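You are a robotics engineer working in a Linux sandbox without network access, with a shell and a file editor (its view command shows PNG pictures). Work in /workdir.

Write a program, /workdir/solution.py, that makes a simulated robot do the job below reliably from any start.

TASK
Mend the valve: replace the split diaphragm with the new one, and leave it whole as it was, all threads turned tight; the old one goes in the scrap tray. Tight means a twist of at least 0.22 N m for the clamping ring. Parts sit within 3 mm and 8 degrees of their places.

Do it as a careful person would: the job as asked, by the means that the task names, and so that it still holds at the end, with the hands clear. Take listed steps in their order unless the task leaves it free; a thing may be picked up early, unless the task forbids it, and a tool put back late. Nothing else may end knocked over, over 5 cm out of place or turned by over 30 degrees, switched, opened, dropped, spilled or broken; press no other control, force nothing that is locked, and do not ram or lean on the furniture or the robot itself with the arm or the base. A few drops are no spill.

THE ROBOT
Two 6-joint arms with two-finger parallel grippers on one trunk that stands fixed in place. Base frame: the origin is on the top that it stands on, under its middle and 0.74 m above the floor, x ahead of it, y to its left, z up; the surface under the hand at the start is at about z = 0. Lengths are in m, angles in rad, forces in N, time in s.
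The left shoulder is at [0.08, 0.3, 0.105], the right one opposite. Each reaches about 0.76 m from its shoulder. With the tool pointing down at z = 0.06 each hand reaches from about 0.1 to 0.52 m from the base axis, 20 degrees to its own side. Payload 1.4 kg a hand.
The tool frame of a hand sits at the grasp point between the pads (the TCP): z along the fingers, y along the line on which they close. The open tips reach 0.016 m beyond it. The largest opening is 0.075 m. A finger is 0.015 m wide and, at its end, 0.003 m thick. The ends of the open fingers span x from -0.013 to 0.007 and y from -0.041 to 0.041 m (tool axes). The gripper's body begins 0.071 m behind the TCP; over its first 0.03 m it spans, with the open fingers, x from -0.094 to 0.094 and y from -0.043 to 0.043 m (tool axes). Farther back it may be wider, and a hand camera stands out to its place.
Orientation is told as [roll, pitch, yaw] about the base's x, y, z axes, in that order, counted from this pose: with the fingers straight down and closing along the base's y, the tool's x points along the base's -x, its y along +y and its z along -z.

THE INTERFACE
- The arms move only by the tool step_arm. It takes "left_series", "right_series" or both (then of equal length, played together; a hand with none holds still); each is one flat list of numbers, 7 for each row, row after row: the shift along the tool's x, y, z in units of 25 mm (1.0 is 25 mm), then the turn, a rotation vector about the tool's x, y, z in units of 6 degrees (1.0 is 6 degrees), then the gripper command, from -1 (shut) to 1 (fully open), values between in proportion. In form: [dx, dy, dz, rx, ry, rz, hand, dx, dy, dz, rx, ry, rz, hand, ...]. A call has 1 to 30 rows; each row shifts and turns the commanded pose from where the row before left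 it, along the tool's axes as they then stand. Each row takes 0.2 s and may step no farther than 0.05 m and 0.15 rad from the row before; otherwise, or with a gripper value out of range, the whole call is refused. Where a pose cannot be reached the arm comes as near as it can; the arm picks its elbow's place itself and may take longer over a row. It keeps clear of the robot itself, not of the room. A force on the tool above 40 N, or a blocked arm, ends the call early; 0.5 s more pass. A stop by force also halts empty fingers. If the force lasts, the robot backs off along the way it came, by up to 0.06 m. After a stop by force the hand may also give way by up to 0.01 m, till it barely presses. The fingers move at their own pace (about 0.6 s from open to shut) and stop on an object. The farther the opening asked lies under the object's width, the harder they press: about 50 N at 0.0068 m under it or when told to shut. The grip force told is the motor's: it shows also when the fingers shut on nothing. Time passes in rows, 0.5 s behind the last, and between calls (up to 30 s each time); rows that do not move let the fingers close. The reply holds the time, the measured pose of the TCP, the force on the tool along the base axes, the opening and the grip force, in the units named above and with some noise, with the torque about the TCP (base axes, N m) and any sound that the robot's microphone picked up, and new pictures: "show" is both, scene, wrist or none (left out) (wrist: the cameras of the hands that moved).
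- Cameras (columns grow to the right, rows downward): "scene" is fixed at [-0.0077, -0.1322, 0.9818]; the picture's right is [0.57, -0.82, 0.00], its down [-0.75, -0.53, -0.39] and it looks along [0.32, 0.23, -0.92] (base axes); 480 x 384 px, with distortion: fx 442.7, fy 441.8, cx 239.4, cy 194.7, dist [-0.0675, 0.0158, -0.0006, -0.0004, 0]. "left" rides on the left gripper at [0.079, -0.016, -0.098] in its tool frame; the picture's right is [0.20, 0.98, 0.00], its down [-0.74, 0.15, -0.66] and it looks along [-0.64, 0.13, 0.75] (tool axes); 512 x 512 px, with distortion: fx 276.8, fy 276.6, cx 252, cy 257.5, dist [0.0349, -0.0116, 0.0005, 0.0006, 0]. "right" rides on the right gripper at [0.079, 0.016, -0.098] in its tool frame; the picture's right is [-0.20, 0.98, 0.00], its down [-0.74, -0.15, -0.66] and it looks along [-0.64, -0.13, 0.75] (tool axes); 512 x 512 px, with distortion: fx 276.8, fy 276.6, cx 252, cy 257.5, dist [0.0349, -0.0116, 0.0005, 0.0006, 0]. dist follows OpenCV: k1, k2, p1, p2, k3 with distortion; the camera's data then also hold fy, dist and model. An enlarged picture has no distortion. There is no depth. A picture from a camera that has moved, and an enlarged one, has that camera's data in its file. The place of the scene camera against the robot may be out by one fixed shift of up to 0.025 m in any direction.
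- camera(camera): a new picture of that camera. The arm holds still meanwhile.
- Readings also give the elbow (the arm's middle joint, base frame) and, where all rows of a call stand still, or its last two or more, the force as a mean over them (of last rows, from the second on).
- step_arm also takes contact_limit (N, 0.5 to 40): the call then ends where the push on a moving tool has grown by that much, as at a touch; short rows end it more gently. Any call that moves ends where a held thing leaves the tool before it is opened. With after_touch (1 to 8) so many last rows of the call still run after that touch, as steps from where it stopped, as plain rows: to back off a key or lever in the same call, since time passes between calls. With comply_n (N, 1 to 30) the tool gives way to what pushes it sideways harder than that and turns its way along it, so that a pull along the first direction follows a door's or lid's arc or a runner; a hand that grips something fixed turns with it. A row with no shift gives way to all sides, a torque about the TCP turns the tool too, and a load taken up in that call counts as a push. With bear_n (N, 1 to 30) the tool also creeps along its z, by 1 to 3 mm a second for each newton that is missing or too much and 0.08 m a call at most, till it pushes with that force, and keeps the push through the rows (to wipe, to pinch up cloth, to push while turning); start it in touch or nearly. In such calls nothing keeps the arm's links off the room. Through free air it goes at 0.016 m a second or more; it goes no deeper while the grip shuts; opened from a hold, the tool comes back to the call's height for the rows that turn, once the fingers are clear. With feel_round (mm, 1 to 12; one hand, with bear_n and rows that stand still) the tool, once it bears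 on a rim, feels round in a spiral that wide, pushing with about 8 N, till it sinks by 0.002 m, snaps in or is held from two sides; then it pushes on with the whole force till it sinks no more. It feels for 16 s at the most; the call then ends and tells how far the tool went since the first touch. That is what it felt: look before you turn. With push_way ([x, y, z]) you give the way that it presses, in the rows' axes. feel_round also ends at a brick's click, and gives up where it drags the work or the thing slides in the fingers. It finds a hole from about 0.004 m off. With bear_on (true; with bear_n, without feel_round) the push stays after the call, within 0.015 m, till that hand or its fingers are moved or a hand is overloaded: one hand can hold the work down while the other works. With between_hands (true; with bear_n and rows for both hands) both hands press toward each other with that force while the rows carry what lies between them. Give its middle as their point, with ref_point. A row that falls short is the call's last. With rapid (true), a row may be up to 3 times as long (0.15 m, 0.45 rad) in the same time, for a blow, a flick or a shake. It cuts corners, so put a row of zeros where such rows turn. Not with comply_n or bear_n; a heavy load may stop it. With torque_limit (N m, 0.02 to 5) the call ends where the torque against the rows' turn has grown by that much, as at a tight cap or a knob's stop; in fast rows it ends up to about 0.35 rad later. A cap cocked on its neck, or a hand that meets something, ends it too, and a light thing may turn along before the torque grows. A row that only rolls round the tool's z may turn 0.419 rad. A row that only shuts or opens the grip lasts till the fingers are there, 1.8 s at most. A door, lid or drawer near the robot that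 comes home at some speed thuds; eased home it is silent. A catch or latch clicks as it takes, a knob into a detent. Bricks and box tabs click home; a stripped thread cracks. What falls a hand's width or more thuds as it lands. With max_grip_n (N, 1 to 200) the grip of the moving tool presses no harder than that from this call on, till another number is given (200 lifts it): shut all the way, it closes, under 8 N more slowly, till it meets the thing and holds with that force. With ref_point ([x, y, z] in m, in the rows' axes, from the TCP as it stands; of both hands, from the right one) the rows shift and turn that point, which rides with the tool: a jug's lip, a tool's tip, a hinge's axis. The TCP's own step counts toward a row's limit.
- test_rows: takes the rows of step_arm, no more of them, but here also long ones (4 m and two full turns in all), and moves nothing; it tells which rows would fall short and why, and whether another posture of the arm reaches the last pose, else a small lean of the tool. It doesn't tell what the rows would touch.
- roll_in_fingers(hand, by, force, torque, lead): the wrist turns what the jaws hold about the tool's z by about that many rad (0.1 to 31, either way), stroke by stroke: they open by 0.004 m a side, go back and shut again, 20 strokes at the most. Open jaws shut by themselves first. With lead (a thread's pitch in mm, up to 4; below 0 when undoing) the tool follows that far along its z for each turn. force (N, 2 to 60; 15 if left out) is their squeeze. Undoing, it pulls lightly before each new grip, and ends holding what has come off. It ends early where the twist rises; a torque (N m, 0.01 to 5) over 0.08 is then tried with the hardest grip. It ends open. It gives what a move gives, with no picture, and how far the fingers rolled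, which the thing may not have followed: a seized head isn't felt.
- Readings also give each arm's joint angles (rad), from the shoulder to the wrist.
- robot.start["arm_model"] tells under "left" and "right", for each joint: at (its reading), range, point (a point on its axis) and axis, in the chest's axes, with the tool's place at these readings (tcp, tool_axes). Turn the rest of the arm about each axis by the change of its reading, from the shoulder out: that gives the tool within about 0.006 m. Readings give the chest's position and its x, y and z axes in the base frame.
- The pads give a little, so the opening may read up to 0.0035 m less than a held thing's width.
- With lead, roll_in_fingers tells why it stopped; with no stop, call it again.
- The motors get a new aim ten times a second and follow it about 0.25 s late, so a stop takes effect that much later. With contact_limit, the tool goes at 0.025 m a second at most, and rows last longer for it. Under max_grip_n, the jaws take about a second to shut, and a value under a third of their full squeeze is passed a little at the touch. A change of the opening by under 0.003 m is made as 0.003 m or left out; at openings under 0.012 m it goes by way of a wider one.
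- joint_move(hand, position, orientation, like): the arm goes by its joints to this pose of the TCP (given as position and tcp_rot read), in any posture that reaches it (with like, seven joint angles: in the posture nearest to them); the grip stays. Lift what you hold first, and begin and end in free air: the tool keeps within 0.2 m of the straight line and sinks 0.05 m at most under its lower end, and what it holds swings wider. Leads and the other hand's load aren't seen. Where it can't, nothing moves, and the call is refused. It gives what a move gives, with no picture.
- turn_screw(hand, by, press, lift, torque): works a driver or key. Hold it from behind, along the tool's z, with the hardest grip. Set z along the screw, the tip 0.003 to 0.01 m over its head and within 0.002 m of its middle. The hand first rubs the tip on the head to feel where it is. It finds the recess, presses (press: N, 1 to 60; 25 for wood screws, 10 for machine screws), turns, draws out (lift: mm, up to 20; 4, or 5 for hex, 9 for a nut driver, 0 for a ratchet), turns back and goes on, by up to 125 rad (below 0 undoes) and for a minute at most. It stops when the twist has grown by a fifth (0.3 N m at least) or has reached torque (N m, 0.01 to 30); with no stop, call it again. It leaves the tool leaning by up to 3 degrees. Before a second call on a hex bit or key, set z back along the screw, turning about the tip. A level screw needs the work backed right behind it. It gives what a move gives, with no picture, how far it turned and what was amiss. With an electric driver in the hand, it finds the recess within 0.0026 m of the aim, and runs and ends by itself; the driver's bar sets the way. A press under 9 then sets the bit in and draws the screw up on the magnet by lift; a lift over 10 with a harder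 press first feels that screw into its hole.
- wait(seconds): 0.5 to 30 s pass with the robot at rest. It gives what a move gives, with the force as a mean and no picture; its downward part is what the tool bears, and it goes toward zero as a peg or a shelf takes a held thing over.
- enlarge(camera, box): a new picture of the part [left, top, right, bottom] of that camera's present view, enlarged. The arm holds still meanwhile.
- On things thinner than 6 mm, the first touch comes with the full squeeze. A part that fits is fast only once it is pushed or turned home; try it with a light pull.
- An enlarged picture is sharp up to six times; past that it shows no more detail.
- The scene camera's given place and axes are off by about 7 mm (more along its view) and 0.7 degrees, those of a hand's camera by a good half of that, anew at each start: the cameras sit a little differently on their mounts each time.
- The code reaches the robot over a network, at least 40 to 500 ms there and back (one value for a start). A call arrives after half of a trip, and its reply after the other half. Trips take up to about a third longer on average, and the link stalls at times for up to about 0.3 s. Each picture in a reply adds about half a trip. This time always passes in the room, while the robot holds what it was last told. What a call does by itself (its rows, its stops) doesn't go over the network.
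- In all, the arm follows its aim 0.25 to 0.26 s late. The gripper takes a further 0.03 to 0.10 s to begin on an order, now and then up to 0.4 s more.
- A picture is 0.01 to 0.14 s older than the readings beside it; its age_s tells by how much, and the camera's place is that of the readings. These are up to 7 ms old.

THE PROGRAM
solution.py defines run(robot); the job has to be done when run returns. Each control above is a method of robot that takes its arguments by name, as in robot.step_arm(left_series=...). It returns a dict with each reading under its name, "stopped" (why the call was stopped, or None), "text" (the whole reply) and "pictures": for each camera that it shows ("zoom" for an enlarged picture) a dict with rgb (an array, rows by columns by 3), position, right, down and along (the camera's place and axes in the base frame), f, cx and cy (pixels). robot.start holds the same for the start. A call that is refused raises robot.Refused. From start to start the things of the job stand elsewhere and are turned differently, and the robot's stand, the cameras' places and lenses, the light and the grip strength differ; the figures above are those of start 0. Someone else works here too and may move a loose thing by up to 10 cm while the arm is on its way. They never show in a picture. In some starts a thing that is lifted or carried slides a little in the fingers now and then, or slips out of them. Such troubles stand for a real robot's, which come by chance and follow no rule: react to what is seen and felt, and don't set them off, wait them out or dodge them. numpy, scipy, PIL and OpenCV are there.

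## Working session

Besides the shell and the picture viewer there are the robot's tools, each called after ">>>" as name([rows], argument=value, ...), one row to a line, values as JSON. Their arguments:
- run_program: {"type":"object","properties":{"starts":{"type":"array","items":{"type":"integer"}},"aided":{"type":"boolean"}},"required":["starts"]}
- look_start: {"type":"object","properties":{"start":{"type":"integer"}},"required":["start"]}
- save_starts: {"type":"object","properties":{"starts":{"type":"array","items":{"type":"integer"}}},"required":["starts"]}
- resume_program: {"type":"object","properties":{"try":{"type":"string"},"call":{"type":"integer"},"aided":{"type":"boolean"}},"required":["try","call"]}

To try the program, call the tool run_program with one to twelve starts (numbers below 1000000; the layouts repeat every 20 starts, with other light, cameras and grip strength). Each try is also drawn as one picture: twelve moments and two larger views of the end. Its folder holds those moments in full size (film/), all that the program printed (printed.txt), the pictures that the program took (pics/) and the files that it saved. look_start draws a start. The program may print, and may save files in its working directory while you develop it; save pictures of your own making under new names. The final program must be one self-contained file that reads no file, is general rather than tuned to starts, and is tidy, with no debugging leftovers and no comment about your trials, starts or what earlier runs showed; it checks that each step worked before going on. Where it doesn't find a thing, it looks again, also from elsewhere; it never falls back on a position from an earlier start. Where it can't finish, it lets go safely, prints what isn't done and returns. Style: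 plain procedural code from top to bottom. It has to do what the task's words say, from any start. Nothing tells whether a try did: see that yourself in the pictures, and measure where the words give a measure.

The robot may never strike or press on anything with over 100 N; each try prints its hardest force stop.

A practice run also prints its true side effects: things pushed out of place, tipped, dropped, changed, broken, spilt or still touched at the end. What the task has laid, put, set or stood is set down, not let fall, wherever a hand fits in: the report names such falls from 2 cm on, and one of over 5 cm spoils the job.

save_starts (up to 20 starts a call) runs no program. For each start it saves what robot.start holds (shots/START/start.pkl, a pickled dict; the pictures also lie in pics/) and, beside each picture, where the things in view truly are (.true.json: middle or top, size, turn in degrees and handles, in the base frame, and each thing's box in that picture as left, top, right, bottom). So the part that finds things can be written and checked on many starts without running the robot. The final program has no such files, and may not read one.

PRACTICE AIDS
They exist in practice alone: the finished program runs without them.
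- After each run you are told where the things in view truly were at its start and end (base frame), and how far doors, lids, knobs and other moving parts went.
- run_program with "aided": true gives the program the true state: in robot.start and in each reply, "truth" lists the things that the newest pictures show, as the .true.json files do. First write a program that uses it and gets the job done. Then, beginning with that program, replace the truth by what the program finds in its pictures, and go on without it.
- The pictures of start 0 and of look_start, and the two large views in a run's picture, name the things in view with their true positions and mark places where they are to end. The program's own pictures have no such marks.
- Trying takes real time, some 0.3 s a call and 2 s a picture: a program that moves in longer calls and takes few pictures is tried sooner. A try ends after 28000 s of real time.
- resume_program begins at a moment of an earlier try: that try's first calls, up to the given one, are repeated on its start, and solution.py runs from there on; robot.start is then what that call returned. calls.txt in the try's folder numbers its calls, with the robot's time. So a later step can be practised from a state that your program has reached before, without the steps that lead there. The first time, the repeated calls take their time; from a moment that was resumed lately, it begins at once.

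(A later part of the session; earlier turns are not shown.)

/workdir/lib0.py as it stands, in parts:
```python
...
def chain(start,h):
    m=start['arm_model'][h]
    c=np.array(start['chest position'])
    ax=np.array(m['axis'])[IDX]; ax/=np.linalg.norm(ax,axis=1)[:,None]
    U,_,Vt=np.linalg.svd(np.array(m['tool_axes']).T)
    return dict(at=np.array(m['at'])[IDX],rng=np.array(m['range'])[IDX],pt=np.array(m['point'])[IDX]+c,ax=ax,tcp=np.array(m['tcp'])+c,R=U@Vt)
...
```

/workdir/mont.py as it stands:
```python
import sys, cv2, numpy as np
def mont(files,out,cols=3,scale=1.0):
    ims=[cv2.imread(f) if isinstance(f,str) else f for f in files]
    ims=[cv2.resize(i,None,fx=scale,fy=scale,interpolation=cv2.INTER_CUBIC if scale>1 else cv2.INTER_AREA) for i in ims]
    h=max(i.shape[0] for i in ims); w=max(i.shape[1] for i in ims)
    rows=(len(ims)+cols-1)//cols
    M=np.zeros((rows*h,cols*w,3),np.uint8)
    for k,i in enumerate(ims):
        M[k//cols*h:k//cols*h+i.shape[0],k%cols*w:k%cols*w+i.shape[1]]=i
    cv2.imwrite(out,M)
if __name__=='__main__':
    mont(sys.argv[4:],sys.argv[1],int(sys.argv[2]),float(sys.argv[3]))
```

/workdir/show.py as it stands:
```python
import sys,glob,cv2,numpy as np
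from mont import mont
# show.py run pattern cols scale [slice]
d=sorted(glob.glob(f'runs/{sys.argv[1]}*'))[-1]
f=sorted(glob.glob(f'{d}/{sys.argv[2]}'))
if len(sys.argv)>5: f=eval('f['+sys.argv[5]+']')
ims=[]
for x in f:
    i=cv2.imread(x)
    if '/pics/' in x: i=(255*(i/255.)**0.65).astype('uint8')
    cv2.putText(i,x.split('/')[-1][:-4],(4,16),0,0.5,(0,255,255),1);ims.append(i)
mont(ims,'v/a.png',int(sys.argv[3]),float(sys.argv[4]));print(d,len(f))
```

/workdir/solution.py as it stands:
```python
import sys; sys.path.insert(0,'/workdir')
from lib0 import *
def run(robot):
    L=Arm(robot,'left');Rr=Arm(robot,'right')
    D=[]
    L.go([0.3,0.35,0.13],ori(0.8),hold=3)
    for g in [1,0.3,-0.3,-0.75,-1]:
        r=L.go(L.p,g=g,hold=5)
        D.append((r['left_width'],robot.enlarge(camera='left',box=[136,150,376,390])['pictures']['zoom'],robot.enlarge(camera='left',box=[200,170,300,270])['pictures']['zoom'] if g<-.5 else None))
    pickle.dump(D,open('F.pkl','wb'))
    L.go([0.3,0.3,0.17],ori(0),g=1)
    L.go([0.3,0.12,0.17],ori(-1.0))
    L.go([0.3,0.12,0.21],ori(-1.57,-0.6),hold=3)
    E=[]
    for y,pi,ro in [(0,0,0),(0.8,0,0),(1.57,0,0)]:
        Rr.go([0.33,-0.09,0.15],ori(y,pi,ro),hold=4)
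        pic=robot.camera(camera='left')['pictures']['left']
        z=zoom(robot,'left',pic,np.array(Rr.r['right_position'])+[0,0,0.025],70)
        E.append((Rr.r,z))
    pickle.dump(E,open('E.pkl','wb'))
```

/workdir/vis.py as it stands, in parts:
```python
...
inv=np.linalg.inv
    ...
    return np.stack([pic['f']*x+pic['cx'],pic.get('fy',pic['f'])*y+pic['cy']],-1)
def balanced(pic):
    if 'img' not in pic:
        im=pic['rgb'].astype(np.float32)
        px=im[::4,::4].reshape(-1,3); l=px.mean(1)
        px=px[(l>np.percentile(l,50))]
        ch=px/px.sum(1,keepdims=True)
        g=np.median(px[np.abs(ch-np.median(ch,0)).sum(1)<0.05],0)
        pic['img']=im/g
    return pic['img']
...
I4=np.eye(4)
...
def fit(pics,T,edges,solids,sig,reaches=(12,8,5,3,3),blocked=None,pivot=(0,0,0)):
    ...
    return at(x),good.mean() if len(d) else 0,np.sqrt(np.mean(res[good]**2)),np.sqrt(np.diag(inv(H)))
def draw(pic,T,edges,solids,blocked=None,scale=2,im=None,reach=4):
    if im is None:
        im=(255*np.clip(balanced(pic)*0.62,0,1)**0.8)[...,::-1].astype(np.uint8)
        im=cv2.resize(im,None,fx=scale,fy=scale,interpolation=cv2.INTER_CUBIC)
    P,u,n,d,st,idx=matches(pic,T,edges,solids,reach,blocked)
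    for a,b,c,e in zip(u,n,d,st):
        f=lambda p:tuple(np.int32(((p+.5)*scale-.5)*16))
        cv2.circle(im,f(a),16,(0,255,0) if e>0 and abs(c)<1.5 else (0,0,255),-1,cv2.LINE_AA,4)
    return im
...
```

View /workdir/v/a.png

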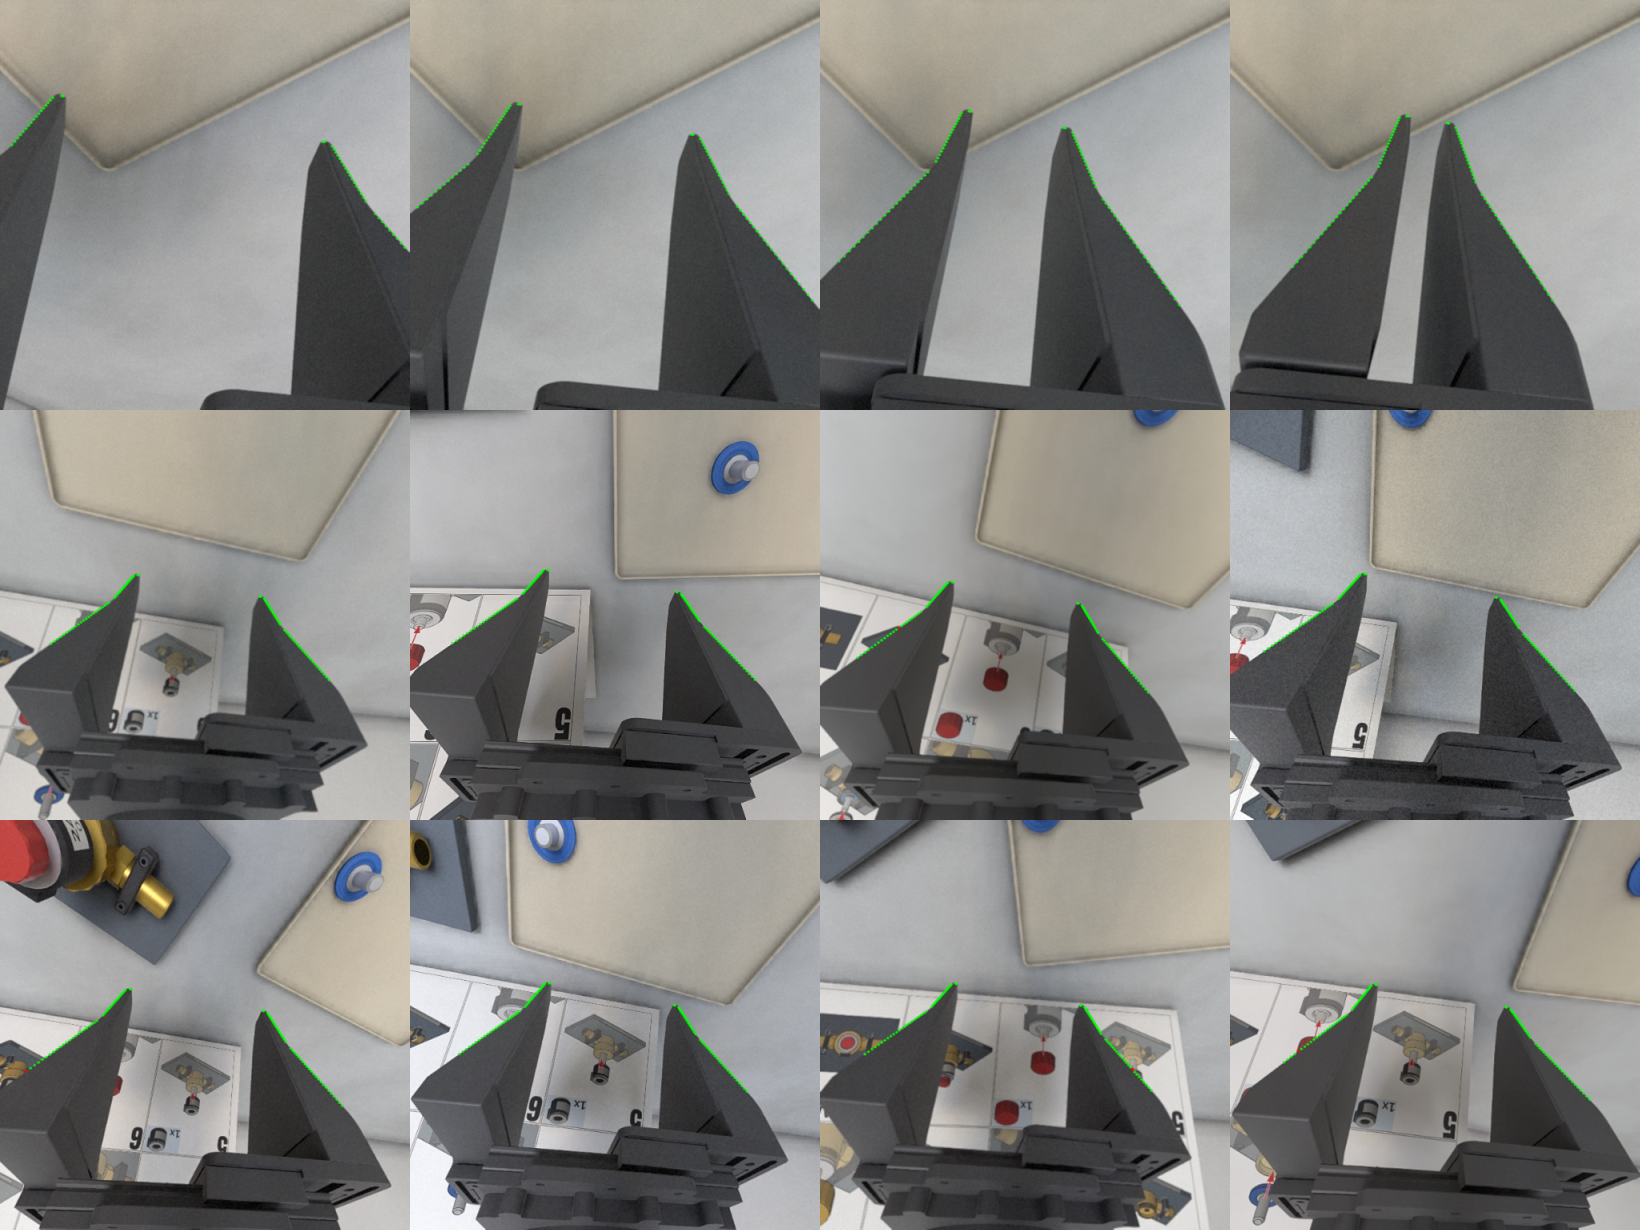

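```bash
cd /workdir; ls -l --time-style=full-iso runs/004_start0 runs/005_start0 | cut -c30-; cat > core.py <<'EOF'
from types import SimpleNamespace

import cv2
import numpy as np
from numpy.linalg import inv, norm
from scipy.optimize import least_squares
from scipy.spatial.transform import Rotation

DOWN = np.diag([-1.0, 1.0, -1.0])
JOINTS = [0, 1, 3, 4, 5, 6]
FULL_OPEN = 0.075
SAME = np.eye(4)


class Trouble(Exception):
    """A step that did not work and cannot be put right."""


# ---------------------------------------------------------------- frames

def turn(vector):
    return cv2.Rodrigues(np.array(vector, float))[0]


def frame(R=None, p=(0, 0, 0)):
    T = np.eye(4)
    T[:3, 3] = p
    if R is not None:
        T[:3, :3] = R
    return T


def shift(x=0.0, y=0.0, z=0.0):
    return frame(None, (x, y, z))


def spin(angle):
    return frame(turn([0, 0, angle]))


def twist(x):
    return frame(turn(x[3:6]), x[:3])


def apply(T, points):
    return np.asarray(points, float) @ T[:3, :3].T + T[:3, 3]


def rotvec(R):
    return Rotation.from_matrix(R).as_rotvec()


def nearest_rotation(M):
    U, _, Vt = np.linalg.svd(M)
    return U @ Vt


def difference(A, B):
    """Shift and turn, along the base axes, that take pose A to pose B."""
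    return np.r_[B[:3, 3] - A[:3, 3], rotvec(B[:3, :3] @ A[:3, :3].T)]


def wrap(angle):
    return (angle + np.pi) % (2 * np.pi) - np.pi


def downward(p, yaw, pitch=0.0):
    """Tool pose at p with the fingers down; a negative pitch leans them forward."""
    return frame(turn([0, 0, yaw]) @ turn([0, pitch, 0]) @ DOWN, p)


def yaw_of(T):
    return np.arctan2(-T[0, 1], T[1, 1])


# ---------------------------------------------------------------- kinematics

def read_chain(start, hand):
    model = start["arm_model"][hand]
    chest = np.array(start["chest position"])
    axes = np.array(model["axis"])[JOINTS]
    return SimpleNamespace(
        at=np.array(model["at"])[JOINTS], range=np.array(model["range"])[JOINTS],
        points=np.array(model["point"])[JOINTS] + chest, axes=axes / norm(axes, axis=1)[:, None],
        tool=frame(nearest_rotation(np.array(model["tool_axes"]).T), np.array(model["tcp"]) + chest))


def forward(chain, q, jacobian=False):
    T, axes, points = np.eye(4), [], []
    for axis, point, angle in zip(chain.axes, chain.points, q - chain.at):
        axes.append(T[:3, :3] @ axis)
        points.append(apply(T, point))
        R = turn(axis * angle)
        T = T @ frame(R, point - R @ point)
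    T = T @ chain.tool
    if jacobian:
        return T, np.vstack([np.cross(axes, T[:3, 3] - points).T, np.transpose(axes)])
    return T


def inverse(chain, T, q):
    """Joint angles near q for the pose T, or None."""
    q = np.array(q, float)
    for _ in range(40):
        now, J = forward(chain, q, True)
        error = difference(now, T)
        if np.abs(error).max() < 1e-6:
            return q
        step = np.linalg.solve(J.T @ J + 1e-6 * np.eye(6), J.T @ error)
        q += step * min(1, 0.3 / np.abs(step).max())
    return None


# ---------------------------------------------------------------- moving

def new_arm(robot, hand):
    arm = SimpleNamespace(robot=robot, hand=hand, chain=read_chain(robot.start, hand), opening=FULL_OPEN,
                          bias=np.zeros(6), slack=np.array([0.007, 0.014, 0.015, 0.010, 0.010, 0.011]), synced=True)
    take_readings(arm, robot.start)
    arm.aim = arm.q.copy()
    picture = robot.start["pictures"][hand]
    arm.mount = inv(forward(arm.chain, arm.q)) @ camera_pose(picture)
    arm.lens = {key: value for key, value in picture.items() if key != "rgb"}
    return arm


def take_readings(arm, reply):
    hand = arm.hand
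    R = Rotation.from_euler("xyz", reply[hand + "_tcp_rot"]).as_matrix() @ DOWN
    rough = np.array(reply[hand + "_joint angles"])[JOINTS]
    q = inverse(arm.chain, frame(R, reply[hand + "_position"]), rough)
    arm.q = rough if q is None else q
    arm.width = reply[hand + "_width"]
    arm.force = np.array(reply.get(hand + "_mean force", reply[hand + "_wrist_force"]))
    arm.reply = reply
    return reply


def tool_pose(arm):
    return forward(arm.chain, arm.q + arm.bias)


def joints_for(arm, T, near=None):
    """Joint readings at which the tool truly stands at T."""
    q = inverse(arm.chain, T, (arm.q if near is None else near) + arm.bias)
    if q is None:
        raise Trouble("a pose is out of reach")
    return q - arm.bias


def play(arm, aims, rest=0, **options):
    """Send a list of joint aims as rows, then as many rows that stand still."""
    grip = 2 * arm.opening / FULL_OPEN - 1
    aims = [np.clip(q, arm.chain.range[:, 0] + 0.003, arm.chain.range[:, 1] - 0.003) for q in aims]
    aims += [aims[-1] if aims else arm.aim] * rest
    for first in range(0, len(aims), 30):
        rows, before = [], forward(arm.chain, arm.aim)
        for q in aims[first:first + 30]:
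            after = forward(arm.chain, q)
            step = inv(before) @ after
            rows += [*(step[:3, 3] / 0.025), *(rotvec(step[:3, :3]) / np.radians(6)), grip]
            before, arm.aim = after, q
        reply = take_readings(arm, arm.robot.step_arm(**{arm.hand + "_series": [float(x) for x in rows]}, **options))
        if reply["stopped"]:
            arm.aim, arm.synced = arm.q.copy(), False
            return False
    return True


def line(arm, T, speed, spin_rate=0.6):
    """Joint readings, row by row, along the straight way from the tool's pose to T."""
    start = tool_pose(arm)
    way = difference(start, T)
    count = int(max(1, np.ceil(norm(way[:3]) / speed / 0.2), np.ceil(norm(way[3:]) / spin_rate / 0.2)))
    path = [arm.q]
    for part in np.arange(1, count + 1) / count:
        path.append(joints_for(arm, frame(turn(way[3:] * part) @ start[:3, :3], start[:3, 3] + way[:3] * part), path[-1]))
    return np.array(path)


def lead(arm, path):
    """Aims that run ahead of the path by the play that each joint's friction takes up."""
    steps = np.diff(path, axis=0)
    moving = np.clip(np.abs(path - path[0]).max(0) / 0.002, 0, 1)
    return list(path[1:] + np.sign(steps) * arm.slack * moving)


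def move(arm, T, speed=0.12, rest=0, **options):
    return play(arm, lead(arm, line(arm, T, speed)), rest, **options)


def settle(arm, T, within=0.0004, tries=6):
    """Bring the tool to T against the joints' friction, and leave the motors slack there."""
    goal = joints_for(arm, T)
    for _ in range(tries):
        off = difference(tool_pose(arm), T)
        if norm(off[:2]) < within and abs(off[2]) < 2 * within and norm(off[3:]) < 0.008:
            break
        error, pull, before = goal - arm.q, arm.aim - arm.q, arm.q
        way = np.sign(error) * (np.abs(error) > 0.0007)
        pull = way * np.maximum(way * pull, 0.9 * arm.slack)
        play(arm, [np.where(way != 0, goal + pull, arm.q + 0.5 * (arm.aim - arm.q))], rest=4)
        moved = way * (arm.q - before) > 0.002
        arm.slack = np.where(moved, np.clip(0.6 * arm.slack + 0.4 * way * (arm.aim - arm.q), 0.003, 0.04), arm.slack)
    play(arm, [arm.q + 0.3 * (arm.aim - arm.q)])


def resync(arm):
    """Give the arm an absolute aim, where a stop has left its aim unknown."""
    T = forward(arm.chain, arm.q)
    orientation = Rotation.from_matrix(T[:3, :3] @ DOWN).as_euler("xyz")
    arm.aim, arm.synced = arm.q.copy(), True
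    take_readings(arm, arm.robot.joint_move(hand=arm.hand, position=T[:3, 3].tolist(), orientation=orientation.tolist(),
                                            like=arm.reply[arm.hand + "_joint angles"]))


def set_fingers(arm, opening, **options):
    arm.opening = opening
    play(arm, [], rest=3, **options)


# ---------------------------------------------------------------- pictures

def camera_pose(picture):
    return frame(nearest_rotation(np.array([picture["right"], picture["down"], picture["along"]]).T), picture["position"])


def pixels(picture, X):
    x, y = X[..., 0] / X[..., 2], X[..., 1] / X[..., 2]
    if "dist" in picture:
        k1, k2, p1, p2, k3 = picture["dist"]
        r2 = np.minimum(x * x + y * y, 2.5)
        k = 1 + k1 * r2 + k2 * r2 ** 2 + k3 * r2 ** 3
        x, y = x * k + 2 * p1 * x * y + p2 * (r2 + 2 * x * x), y * k + p1 * (r2 + 2 * y * y) + 2 * p2 * x * y
    return np.stack([picture["f"] * x + picture["cx"], picture.get("fy", picture["f"]) * y + picture["cy"]], -1)


def close_up(arm, points, least=90):
    """An enlarged picture of the hand's camera round points given in its own frame."""
    uv = np.clip(pixels(arm.lens, np.asarray(points)), 0, 511)
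    half = min(256, max(least / 2, np.ptp(uv, axis=0).max() / 2 + 8))
    u, v = np.clip((uv.min(0) + uv.max(0)) / 2, half, 512 - half)
    box = [int(u - half), int(v - half), int(u + half), int(v + half)]
    return arm.robot.enlarge(camera=arm.hand, box=box)["pictures"]["zoom"]
EOF
python3 - <<'EOF'
s=open('/workdir/vis.py').read()
i=s.index('def balanced');j=s.index('def draw')
open('/workdir/core_vis.py','w').write(s[i:j])
EOF
cat > core_job.py <<'EOF'

def finger_edges(width):
    edges=[]
    for s in (1,-1):
        A=np.array([.006,s*(width/2+.00298),.013]);B=np.array([.00624,s*(width/2+.00774),-.01409]);C=np.array([.00639,s*(width/2+.02322),-.051])
        edges+=[('line',I4,(A+(B-A)*.06,A+(B-A)*.92,[0,-s,0]),'dark'),('line',I4,(B+(C-B)*.06,B+(C-B)*.85,[0,-s,0]),'dark')]
        edges+=[('line',I4,([.006,s*(width/2+.0007),.013],[.006,s*(width/2+.0013),.013],[0,0,-1]),'dark')]
    return edges

def finger_cover(arm,margin=0.001):
    """test: which camera-frame points lie behind the gripper"""
    w=arm.width/2;mount=arm.mount
    def cover(X):
        A=apply(mount,X);eye=mount[:3,3];d=eye-A
        out=np.zeros(len(A),bool)
        for s in (1,-1):
            # half spaces n.x<=c
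            for planes in ([([1,0,0],.0065),([0,0,1],.0135),([0,-s,0],-w),([0,s,.176],w+.0053),([-1,0,.75],.014),([0,0,-1],.016)],
                           [([1,0,0],.0065),([0,0,1],-.013),([0,-s,0],-w),([0,s,.42],w+.002),([-1,0,.75],.014),([0,0,-1],.1)]):
                n=np.array([p[0] for p in planes],float);c=np.array([p[1] for p in planes])+margin*norm(n,axis=1)
                den=d@n.T;den=np.where(np.abs(den)<1e-9,1e-9,den);t=(c-A@n.T)/den
                out|=np.where(den>0,t,1).min(1).clip(None,1)>np.where(den<0,t,0).max(1).clip(0)
        return out
    return cover

def calibrate_mount(arm,picture=None):
    edges=finger_edges(arm.width);nominal=inv(arm.mount)
    if picture is None: picture=arm.robot.start['pictures'][arm.hand]
    T=max((fit([picture],nominal@shift(*d),edges,[],[.004]*3+[.004]*3,(12,8,5,3,2)) for d in [[0,0,0],[.004,0,.003],[-.004,0,-.003]]),key=lambda a:a[1])[0]
    z=close_up(arm,apply(T,np.concatenate([e[2][:2] for e in edges])))
    T,g,rms,sd=fit([z],frame(nominal[:3,:3],T[:3,3]),edges,[],[.004]*3+[.004]*3,(6,4,3,2))
    print('mount',g,rms,inv(T)[:3,3]-arm.mount[:3,3])
    arm.mount=inv(T)

PX=[frame(turn([0,s*np.pi/2,0]),[0,0,.0258]) for s in(1,-1)]
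BODY_E=[('side',spin(k*np.pi/2),((.085,.055) if k%2==0 else (.055,.085))+(.0054,.0145),'dark') for k in range(4)]
BODY_E+=[('limb',F,(.01032,0.052,0.063),'brass') for F in PX]
BODY_E+=[('rim',shift(sx*.03854,sy*.01703),(.00126,.0409),'dark') for sx in(1,-1) for sy in (1,-1)]
BODY_S=[('cyl',F,(.0103,0,0.068)) for F in PX]+[('box',spin(a),([.034,-.022,0],[.043,.022,.039])) for a in(0,np.pi)]+[('cyl',I4,(.022,.01,.048))]
STACK_S=[('cyl',I4,(.013,.097,.111)),('cyl',I4,(.0195,.059,.096)),('cyl',I4,(.025,.039,.059)),('box',I4,([-.01,0,.06],[.01,.027,.09]))]
CAP_E=[('far',I4,(.0126,0.111),'red'),('limb',I4,(.0126,0.099,0.11),'red'),('near',I4,(.0126,.0984),'red')]

def recalibrate(job):
    arm=job.arm
    def misfit(x):
        valve=shift(*x[6:9])@spin(x[9]);out=[]
        for q,seen in job.looks:
            out.append(difference(forward(arm.chain,q+x[:6]),valve@seen)/([.0004]*3+[.003]*3))
        return np.r_[np.concatenate(out),x[:6]/[.015,.015,.015,.05,.05,.05],x[8]/.001]
    r=least_squares(misfit,np.r_[arm.bias,job.valve[:3,3],np.arctan2(job.valve[1,0],job.valve[0,0])],x_scale=.01,loss='soft_l1',f_scale=2)
    x=r.x
    job.valve=shift(*x[6:9])@spin(x[9]);job.bias=x[:6]
    print('  calib',np.round(x*1000,1),'rms',round(np.sqrt(np.mean(r.fun**2)),2))

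def look_at_valve(job,edges=(),solids=STACK_S,reaches=(10,6,4,3),learn=True):
    arm=job.arm
    T0=inv(tool_pose(arm)@arm.mount)@job.valve
    pic=close_up(arm,apply(T0,[[x,y,.014] for x in(-.09,.09) for y in(-.06,.06)]+[[0,0,.13]]))
    T,g,rms,sd=fit([pic],T0,BODY_E+list(edges),BODY_S+list(solids),[.02]*3+[.1]*3,reaches,finger_cover(arm,.002))
    seen=inv(T)@inv(arm.mount)
    print('  look',round(g,2),round(rms,2),'surprise',np.round(difference(tool_pose(arm),job.valve@seen)*1000,1),'tool in valve',np.round(seen[:3,3]*1000,1))
    job.last=(pic,T)
    if learn:
        job.looks.append((arm.q.copy(),seen));recalibrate(job)
    arm.bias=inverse(arm.chain,job.valve@seen,arm.q+arm.bias)-arm.q
EOF
cat > dev.py <<'EOF'
import sys,pickle,os,time
import numpy as np
np.set_printoptions(precision=4,suppress=True,linewidth=200,legacy='1.25')
class Proxy:
    def __init__(s,robot,n=0):
        s._r=robot;s.n=n;s.start=robot.start;s.Refused=robot.Refused;s.log=[];s.verbose=False
    def __getattr__(s,name):
        f=getattr(s._r,name)
        def g(**kw):
            s.n+=1
            r=f(**kw)
            odd={k:v for k,v in r.items() if not k.startswith(('left_','right_','chest','left joints','right joints')) and k not in('text','clock','pictures','truth','taken') and v is not None and 'times;' not in k}
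            if odd: print(f'    [{s.n} {name}]',str(odd)[:500])
            s.last=r
            return r
        return g
def save(job,name):
    arms=[a for a in vars(job).values() if hasattr(a,'chain')]
    rb=arms[0].robot
    for a in arms: a.robot=None
    keep=getattr(job,'robot',None);job.robot=None
    pickle.dump((rb.n,job),open(name+'.pkl','wb'))
    job.robot=keep
    for a in arms: a.robot=rb
    print('CHECKPOINT',name,'call',rb.n)
def load(robot,path):
    n,job=pickle.load(open(path,'rb'));rb=Proxy(robot,n)
    for a in vars(job).values():
        if hasattr(a,'chain'): a.robot=rb
    job.robot=rb
    return job
EOF
cat > hdr.py <<'EOF'
import sys; sys.path.insert(0,'/workdir')
from dev import *
for _f in ('core.py','core_vis.py','core_job.py'): exec(compile(open('/workdir/'+_f).read(),_f,'exec'))
def st(arm,tag=''):
    r=arm.reply;h=arm.hand
    print(tag,f"n={arm.robot.n} t={r['clock']} p={np.round(tool_pose(arm)[:3,3]*1000,1)} yaw={yaw_of(tool_pose(arm)):.3f} F={arm.force} T={r[h+'_wrist_torque']} w={r[h+'_width']} ff={r[h+'_finger_force']} pull={np.round((arm.aim-arm.q)*1000)}")
SNAPS=[]
def snap(job,tag,pts=None,least=120):
    arm=job.arm
    pic=close_up(arm,apply(inv(arm.mount),pts or [[0,0,-.01],[0,0,.05]]),least)
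    SNAPS.append(dict(tag=tag,pic=pic,cam=tool_pose(arm)@arm.mount,mount=arm.mount,valve=job.valve,width=arm.width,q=arm.q))
    pickle.dump(SNAPS,open('snaps.pkl','wb'))
EOF
cat hdr.py > solution.py; cat >> solution.py <<'EOF'
def run(robot):
    robot=Proxy(robot)
    arm=new_arm(robot,'left')
    job=SimpleNamespace(arm=arm,looks=[],valve=shift(.198,.054,0)@spin(np.radians(-145)))
    calibrate_mount(arm)
    V=job.valve[:3,3].copy();yaw=-1.0
    move(arm,downward([.33,.294,.16],0))
    move(arm,downward(V+[0,0,.15],yaw),rest=5);st(arm)
    look_at_valve(job,CAP_E,reaches=(35,25,16,10,6,4,3))
    for d,y in [([0,0,.14],.9),([0,0,.14],-.9),([.03,.01,.14],0),([-.02,.03,.14],0),([0,0,.135],0)]:
        T=downward(job.valve[:3,3]+d,yaw+y)
        move(arm,T,rest=4);st(arm,'moved');settle(arm,T);st(arm,'settled');print(difference(tool_pose(arm),T)*1000,arm.slack*1000)
        look_at_valve(job,CAP_E)
    resync(arm);st(arm,'resync')
    set_fingers(arm,.04)
    T=downward(job.valve[:3,3]+[0,0,.116],yaw)@shift(-.001)
    move(arm,T,speed=.01,rest=3);st(arm,'down');settle(arm,T);st(arm,'settled')
    look_at_valve(job,CAP_E);settle(arm,T);st(arm,'settled')
    save(job,'atcap')
    snap(job,'precap')
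    r=take_readings(arm,robot.roll_in_fingers(hand='left',by=-25,force=20,lead=-1.0));st(arm,'rolled');print(r['text'][:600])
    snap(job,'postcap')
    save(job,'rolled')
EOF
```

```text
47 1970-01-01 00:00:00.000000000 +0000 calls.txt
96 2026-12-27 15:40:29.898449985 +0000 film
26 1970-01-01 00:00:00.000000000 +0000 film.png
96 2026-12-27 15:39:44.457623142 +0000 pics
00 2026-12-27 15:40:25.666449807 +0000 printed.txt
80 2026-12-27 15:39:44.172531828 +0000 solution.py



4986 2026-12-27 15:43:29.498457560 +0000 D.pkl
1823 1970-01-01 00:00:00.000000000 +0000 calls.txt
4096 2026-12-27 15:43:33.950457748 +0000 film
2856 1970-01-01 00:00:00.000000000 +0000 film.png
4096 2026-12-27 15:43:29.456134373 +0000 pics
1820 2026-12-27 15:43:20.025634138 +0000 printed.txt
1373 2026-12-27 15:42:40.928527914 +0000 solution.py
```

>>> run_program(starts=[0])

```text
start 0: the program crashed; ended at 7 s after 5 calls; force stops 0; side effects: none; picture: runs/007_start0/film.png
truly, at the start (base frame, m): returned valve body middle [0.198, 0.054, 0.024], turned -145.0 degrees; new diaphragm middle [0.281, 0.202, 0.019], turned 41.0 degrees; solenoid coil middle [0.2, 0.051, 0.077], turned -145.0 degrees; clamping ring middle [0.198, 0.054, 0.049], turned -145.0 degrees; coil cap middle [0.198, 0.054, 0.104], turned -145.0 degrees; scrap tray top [0.306, -0.139, 0.004], turned -61.0 degrees; valve repair tray middle [0.298, 0.293, 0.006], turned -94.0 degrees; scrap tray middle [0.306, -0.139, 0.014], turned -61.0 degrees; solenoid valve leaflet middle [0.603, 0.131, 0.133], turned -94.0 degrees
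truly, at the end (base frame, m): returned valve body middle [0.198, 0.054, 0.024], turned -145.0 degrees; solenoid coil middle [0.2, 0.051, 0.077], turned -145.0 degrees; clamping ring middle [0.198, 0.054, 0.049], turned -145.0 degrees; coil cap middle [0.198, 0.054, 0.104], turned -145.0 degrees; scrap tray top [0.306, -0.139, 0.004], turned -61.0 degrees; scrap tray middle [0.306, -0.139, 0.014], turned -61.0 degrees; valve repair tray middle [0.298, 0.293, 0.006], turned -94.0 degrees; solenoid valve leaflet middle [0.603, 0.131, 0.133], turned -94.0 degrees
mount 1.0 0.15763333024874976 [ 0.0017  0.0024 -0.004 ]
 n=3 t=6.0 p=[198.2  53.6 150.3] yaw=-0.996 F=[-1.18  1.77 -1.43] T=[-0.02, 0.04, 0.08] w=0.0749 ff=0.1 pull=[  9.   9.  -9.   5.  12. -13.]
  look 0.95 0.3 surprise [ -2.   -9.   -4.1 -10.7 -47.3 -47.5] tool in valve [  6.9   6.7 146.2]
  calib [   -0.      5.5     3.8   -41.2    36.3     0.3   209.4    58.      0.1 -2482.4] rms 0.33
Traceback (most recent call last):
  File "solution.py", line 24, in run
    move(arm,T,rest=4);st(arm,'moved');settle(arm,T);st(arm,'settled');print(difference(tool_pose(arm),T)*1000,arm.slack*1000)
    ~~~~^^^^^^^^^^^^^^
  File "core.py", line 189, in move
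    return play(arm, lead(arm, line(arm, T, speed)), rest, **options)
  File "core.py", line 163, in play
    reply = take_readings(arm, arm.robot.step_arm(**{arm.hand + "_series": [float(x) for x in rows]}, **options))
                               ~~~~~~~~~~~~~~~~~~^^^^^^^^^^^^^^^^^^^^^^^^^^^^^^^^^^^^^^^^^^^^^^^^^^^^^^^^^^^^^^^
  File "/workdir/dev.py", line 11, in g
    r=f(**kw)
Refused: row 1 steps farther than a row can; nothing moved
```

```bash
cd /workdir; d=$(ls -d runs/* | tail -1); cut -c1-330 $d/printed.txt | sed 's/  */ /g' | head -70;  python3 show.py 007 'pics/*zoom.png' 3 1 -3:
```

```text
mount 1.0 0.15763333024874976 [ 0.0017 0.0024 -0.004 ]
 n=3 t=6.0 p=[198.2 53.6 150.3] yaw=-0.996 F=[-1.18 1.77 -1.43] T=[-0.02, 0.04, 0.08] w=0.0749 ff=0.1 pull=[ 9. 9. -9. 5. 12. -13.]
 look 0.95 0.3 surprise [ -2. -9. -4.1 -10.7 -47.3 -47.5] tool in valve [ 6.9 6.7 146.2]
 calib [ -0. 5.5 3.8 -41.2 36.3 0.3 209.4 58. 0.1 -2482.4] rms 0.33
Traceback (most recent call last):
 File "solution.py", line 24, in run
 move(arm,T,rest=4);st(arm,'moved');settle(arm,T);st(arm,'settled');print(difference(tool_pose(arm),T)*1000,arm.slack*1000)
 ~~~~^^^^^^^^^^^^^^
 File "core.py", line 189, in move
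 return play(arm, lead(arm, line(arm, T, speed)), rest, **options)
 File "core.py", line 163, in play
 reply = take_readings(arm, arm.robot.step_arm(**{arm.hand + "_series": [float(x) for x in rows]}, **options))
 ~~~~~~~~~~~~~~~~~~^^^^^^^^^^^^^^^^^^^^^^^^^^^^^^^^^^^^^^^^^^^^^^^^^^^^^^^^^^^^^^^
 File "/workdir/dev.py", line 11, in g
 r=f(**kw)
Refused: row 1 steps farther than a row can; nothing moved
runs/007_start0 2
```

View /workdir/v/a.png

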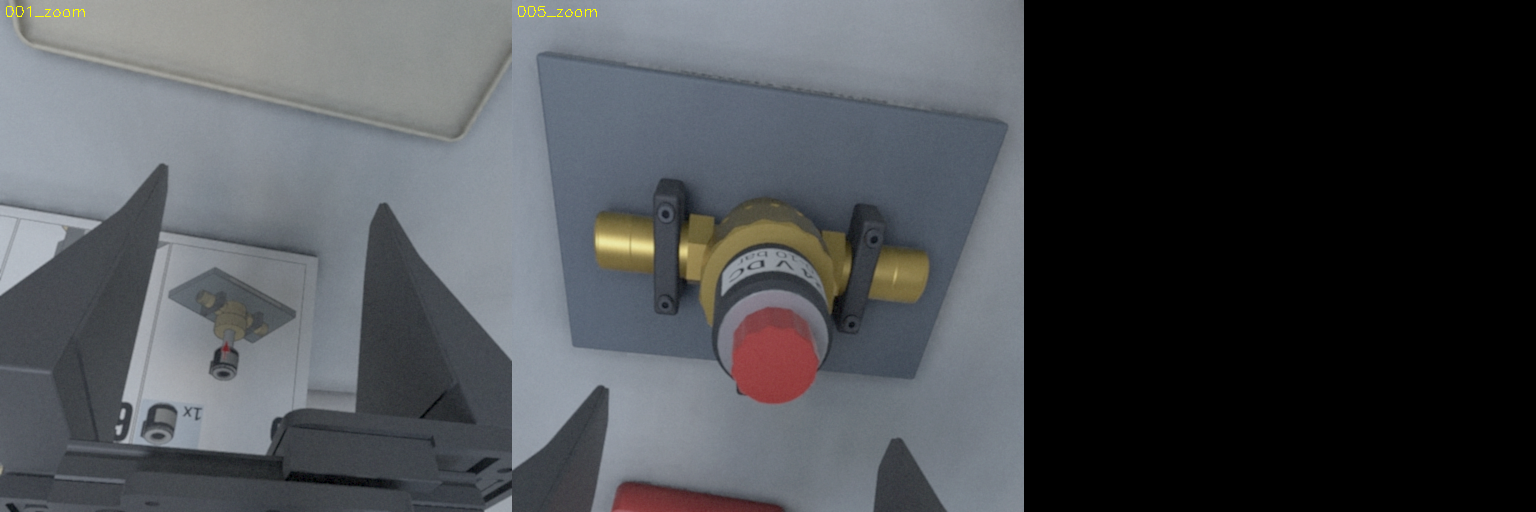

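```bash
cd /workdir; python3 - <<'EOF'
s=open('core.py').read()
s=s.replace("""    aims = [np.clip(q, arm.chain.range[:, 0] + 0.003, arm.chain.range[:, 1] - 0.003) for q in aims]
    aims += [aims[-1] if aims else arm.aim] * rest
""","""    wanted, aims = aims, [arm.aim]
    for q in wanted:
        q = np.clip(q, arm.chain.range[:, 0] + 0.003, arm.chain.range[:, 1] - 0.003)
        step = difference(forward(arm.chain, aims[-1]), forward(arm.chain, q))
        aims += list(np.linspace(aims[-1], q, 2 + int(max(norm(step[:3]) / 0.045, norm(step[3:]) / 0.14)))[1:])
    aims = aims[1:] + [aims[-1]] * rest
""").replace("spin_rate=0.6","spin_rate=0.55")
open('core.py','w').write(s)
EOF
```

```text
(no output)
```

>>> run_program(starts=[0])

```text
start 0: the program ran to its end; ended at 157 s after 55 calls; force stops 0; side effects: none; picture: runs/008_start0/film.png
truly, at the start (base frame, m): returned valve body middle [0.198, 0.054, 0.024], turned -145.0 degrees; new diaphragm middle [0.281, 0.202, 0.019], turned 41.0 degrees; solenoid coil middle [0.2, 0.051, 0.077], turned -145.0 degrees; clamping ring middle [0.198, 0.054, 0.049], turned -145.0 degrees; coil cap middle [0.198, 0.054, 0.104], turned -145.0 degrees; scrap tray top [0.306, -0.139, 0.004], turned -61.0 degrees; valve repair tray middle [0.298, 0.293, 0.006], turned -94.0 degrees; scrap tray middle [0.306, -0.139, 0.014], turned -61.0 degrees; solenoid valve leaflet middle [0.603, 0.131, 0.133], turned -94.0 degrees
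truly, at the end (base frame, m): returned valve body middle [0.198, 0.054, 0.024], turned -145.0 degrees; new diaphragm middle [0.281, 0.202, 0.019], turned 41.0 degrees; solenoid coil middle [0.2, 0.051, 0.077], turned -145.0 degrees; clamping ring middle [0.198, 0.054, 0.049], turned -145.0 degrees; coil cap middle [0.198, 0.054, 0.104], turned -145.0 degrees; scrap tray top [0.306, -0.139, 0.004], turned -61.0 degrees; scrap tray middle [0.306, -0.139, 0.014], turned -61.0 degrees; valve repair tray middle [0.298, 0.293, 0.006], turned -94.0 degrees; solenoid valve leaflet middle [0.603, 0.131, 0.133], turned -94.0 degrees

[ 0.1828 -0.0383  0.7915 -4.62   -4.4359  0.428 ] [ 4.1411 17.1165 19.2444  7.9629  6.8007  8.6301]
  look 0.94 0.38 surprise [-1.   0.   0.  -0.8 -2.  -0. ] tool in valve [ -0.7 -36.8 139.2]
  calib [    0.     -2.5    11.9   -43.5    37.4   -32.7   211.     60.6     0.2 -2513. ] rms 0.85
moved n=29 t=48.9 p=[210.3  59.5 136.4] yaw=-1.000 F=[-1.16  1.26 -0.84] T=[-0.04, -0.01, 0.01] w=0.0749 ff=0.1 pull=[ -8.  15. -12.   3.  -1. -11.]
settled n=36 t=60.3 p=[210.4  61.4 134.7] yaw=-1.000 F=[-0.5  1.  -0.4] T=[0.01, -0.02, 0.04] w=0.0749 ff=0.1 pull=[ 1. -5. -6. -3. -2. -1.]
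[ 0.6042 -0.8248  0.4892 -3.0246 -1.8875 -0.0744] [ 3.     15.5156 16.5972  9.8718  4.5375 10.3191]
  look 0.95 0.28 surprise [ 1.2  0.4 -0.3  2.5  1.5  1.5] tool in valve [ -1.2  -0.6 134.2]
  calib [    0.     -2.4    11.9   -43.3    37.7   -33.7   210.9    60.6     0.2 -2513.9] rms 0.81
resync n=38 t=61.7 p=[211.5  61.8 134.4] yaw=-0.999 F=[-0.9  0.   0.5] T=[0.02, 0.01, 0.02] w=0.0749 ff=0.1 pull=[0. 0. 0. 0. 0. 0.]
down n=40 t=66.6 p=[210.7  60.8 115.4] yaw=-1.001 F=[ 0.49 -0.34  0.82] T=[0.0, 0.03, -0.02] w=0.0399 ff=0.0 pull=[  2.   5.  13. -11.  -0.  11.]
settled n=44 t=72.8 p=[211.5  60.5 115.9] yaw=-0.999 F=[ 0.8  0.2 -1.2] T=[0.0, 0.0, 0.01] w=0.0399 ff=0.2 pull=[ 1. -4. -5. -4. -0. -0.]
  look 0.94 0.31 surprise [ 0.3  0.4  0.2 -1.1 -0.9  0.2] tool in valve [ -0.8   0.4 115.8]
  calib [    0.1    -2.9    12.4   -43.5    37.8   -35.3   210.8    60.7     0.2 -2515.4] rms 0.81
settled n=52 t=84.7 p=[212.1  60.5 116.4] yaw=-0.999 F=[-0.1  0.3  0.1] T=[0.01, -0.03, 0.0] w=0.0399 ff=0.0 pull=[-0.  2. -2. -3.  0.  2.]
CHECKPOINT atcap call 52
    [54 roll_in_fingers] {'fingers rolled': -11.188, 'strokes': 6}
rolled n=54 t=156.9 p=[201.6  55.6 117.5] yaw=0.523 F=[-0.28 -0.13 -0.13] T=[-0.03, 0.01, 0.0] w=0.0597 ff=0.2 pull=[  129.   173.  -195.    32.    27. -1391.]
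clock: 156.9
left_position: [0.1926, 0.0555, 0.1221]
left_tcp_rot: [0.014, 0.068, 0.56]
left_wrist_force: [-0.5, 0.0, -0.5]
left_mean force: [-0.28, -0.13, -0.13]
left_wrist_torque: [-0.03, 0.01, 0.0]
left_width: 0.0597
left_finger_force: 0.2
left_joint angles: [0.878, 0.045, 0.0, 1.805, 1.314, 1.506, 1.436]
left_elbow: [0.0799, 0.2752, 0.3691]
right_position: [0.3984, -0.2932, 0.1253]
right_tcp_rot: [0.014, 0.009, -0.002]
right_wrist_force: [-0.4, -0.1, -0.9]
right_mean force: [-0.14, -0.13, 0.14]
right_wrist_torque: [0.0, -0.02, -0.02]
right_width: 0.0749
right_finger_force: 0.0
right_joint 
CHECKPOINT rolled call 55
```

```bash
cd /workdir; python3 show.py 008 'pics/*zoom.png' 3 1 -3:; d=$(ls -d runs/* | tail -1); cut -c1-330 $d/printed.txt | sed 's/  */ /g' | head -32
```

```text
runs/008_start0 3
mount 1.0 0.15712209152543716 [ 0.0017 0.0024 -0.004 ]
 n=3 t=6.0 p=[198.2 53.6 150.3] yaw=-0.996 F=[-1.18 1.77 -1.43] T=[-0.02, 0.04, 0.08] w=0.0749 ff=0.1 pull=[ 9. 9. -9. 5. 12. -13.]
 look 0.95 0.3 surprise [ -2. -9. -4.1 -10.7 -47.3 -47.5] tool in valve [ 6.9 6.7 146.2]
 calib [ -0. 5.5 3.8 -41.2 36.3 0.3 209.4 58. 0.1 -2482.4] rms 0.33
moved n=5 t=10.1 p=[209.9 57.9 138.2] yaw=-0.101 F=[ 1.23 -1.44 1.11] T=[0.0, -0.01, -0.05] w=0.0749 ff=0.0 pull=[ -7. -21. 15. -9. -11. 13.]
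settled n=9 t=16.3 p=[208.9 57.6 140.4] yaw=-0.101 F=[-0.7 -0.3 -0.2] T=[0.02, 0.02, 0.01] w=0.0749 ff=0.0 pull=[-1. 6. -5. 3. 4. -3.]
[ 0.4966 0.4328 -0.3128 3.5596 -1.9664 1.1308] [ 7. 15.6593 15. 8.2943 9.3592 9.5297]
 look 1.0 0.44 surprise [-2.5 0. 0.6 -3.6 -4.1 -4.3] tool in valve [ 2.6 -1.5 140.9]
 calib [ -0. -0.5 8.8 -43.2 35.5 -46.7 211.3 60.1 0.3 -2527.4] rms 0.7
moved n=11 t=21.5 p=[211.9 60.2 138.8] yaw=-1.895 F=[ 0.94 -1.45 1.04] T=[0.03, 0.03, 0.01] w=0.0749 ff=0.1 pull=[ 9. -24. 18. -11. 9. -12.]
settled n=13 t=24.2 p=[211.1 60. 140.2] yaw=-1.904 F=[-0.2 -0.5 0. ] T=[-0.01, -0.03, 0.03] w=0.0749 ff=0.1 pull=[ 3. -7. 5. -3. 2. -3.]
[ 0.1896 0.1045 0.0664 2.5404 -0.2427 3.5743] [ 7.6245 17.8042 14.9861 8.3306 9.3592 8.8935]
 look 0.94 0.26 surprise [-0.1 1.2 -1. 8.7 -0.8 5.5] tool in valve [ -0.4 -1.1 138.9]
 calib [ -0. -1.6 11.4 -43.1 37.3 -34.3 211. 60.3 0.3 -2516.1] rms 0.84
moved n=15 t=28.0 p=[240.3 71.3 138.4] yaw=-1.004 F=[-1.35 1.51 -0.84] T=[0.02, -0.04, -0.03] w=0.0749 ff=0.1 pull=[ -8. 16. -21. 9. -9. 13.]
settled n=20 t=35.9 p=[240.9 69.9 140.3] yaw=-0.997 F=[0. 0.1 0.3] T=[0.01, 0.02, -0.02] w=0.0749 ff=0.0 pull=[-2. -1. 3. 2. -1. -5.]
[ 0.099 0.3878 0.0038 0.1678 -1.0429 -2.7834] [ 5.5846 17.1038 16.4922 6.0982 8.5507 8.6301]
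 look 1.0 0.32 surprise [ 0.5 -0.8 0.8 -6.1 0.6 -5.9] tool in valve [-29.8 10.7 140.8]
 calib [ -0. -3.5 13.3 -43.3 37.3 -27.9 210.5 60.7 0.3 -2508.5] rms 0.83
moved n=22 t=38.5 p=[191.3 91.7 141.2] yaw=-0.995 F=[ 1.25 -1.12 0.76] T=[0.01, -0.02, -0.03] w=0.0749 ff=0.1 pull=[ 10. -22. 24. -15. 8. 9.]
settled n=27 t=46.5 p=[190.3 90.8 139.5] yaw=-1.000 F=[-0.9 -0.2 -0.7] T=[0.02, -0.01, -0.02] w=0.0749 ff=0.1 pull=[-2. -6. 7. -4. 2. 0.]
[ 0.1828 -0.0383 0.7915 -4.62 -4.4359 0.428 ] [ 4.1411 17.1165 19.2444 7.9629 6.8007 8.6301]
 look 0.94 0.38 surprise [-1. 0. 0. -0.8 -2. -0. ] tool in valve [ -0.7 -36.8 139.2]
 calib [ 0. -2.5 11.9 -43.5 37.4 -32.7 211. 60.6 0.2 -2513. ] rms 0.85
moved n=29 t=48.9 p=[210.3 59.5 136.4] yaw=-1.000 F=[-1.16 1.26 -0.84] T=[-0.04, -0.01, 0.01] w=0.0749 ff=0.1 pull=[ -8. 15. -12. 3. -1. -11.]
settled n=36 t=60.3 p=[210.4 61.4 134.7] yaw=-1.000 F=[-0.5 1. -0.4] T=[0.01, -0.02, 0.04] w=0.0749 ff=0.1 pull=[ 1. -5. -6. -3. -2. -1.]
[ 0.6042 -0.8248 0.4892 -3.0246 -1.8875 -0.0744] [ 3. 15.5156 16.5972 9.8718 4.5375 10.3191]
 look 0.95 0.28 surprise [ 1.2 0.4 -0.3 2.5 1.5 1.5] tool in valve [ -1.2 -0.6 134.2]
 calib [ 0. -2.4 11.9 -43.3 37.7 -33.7 210.9 60.6 0.2 -2513.9] rms 0.81
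resync n=38 t=61.7 p=[211.5 61.8 134.4] yaw=-0.999 F=[-0.9 0. 0.5] T=[0.02, 0.01, 0.02] w=0.0749 ff=0.1 pull=[0. 0. 0. 0. 0. 0.]
down n=40 t=66.6 p=[210.7 60.8 115.4] yaw=-1.001 F=[ 0.49 -0.34 0.82] T=[0.0, 0.03, -0.02] w=0.0399 ff=0.0 pull=[ 2. 5. 13. -11. -0. 11.]
settled n=44 t=72.8 p=[211.5 60.5 115.9] yaw=-0.999 F=[ 0.8 0.2 -1.2] T=[0.0, 0.0, 0.01] w=0.0399 ff=0.2 pull=[ 1. -4. -5. -4. -0. -0.]
```

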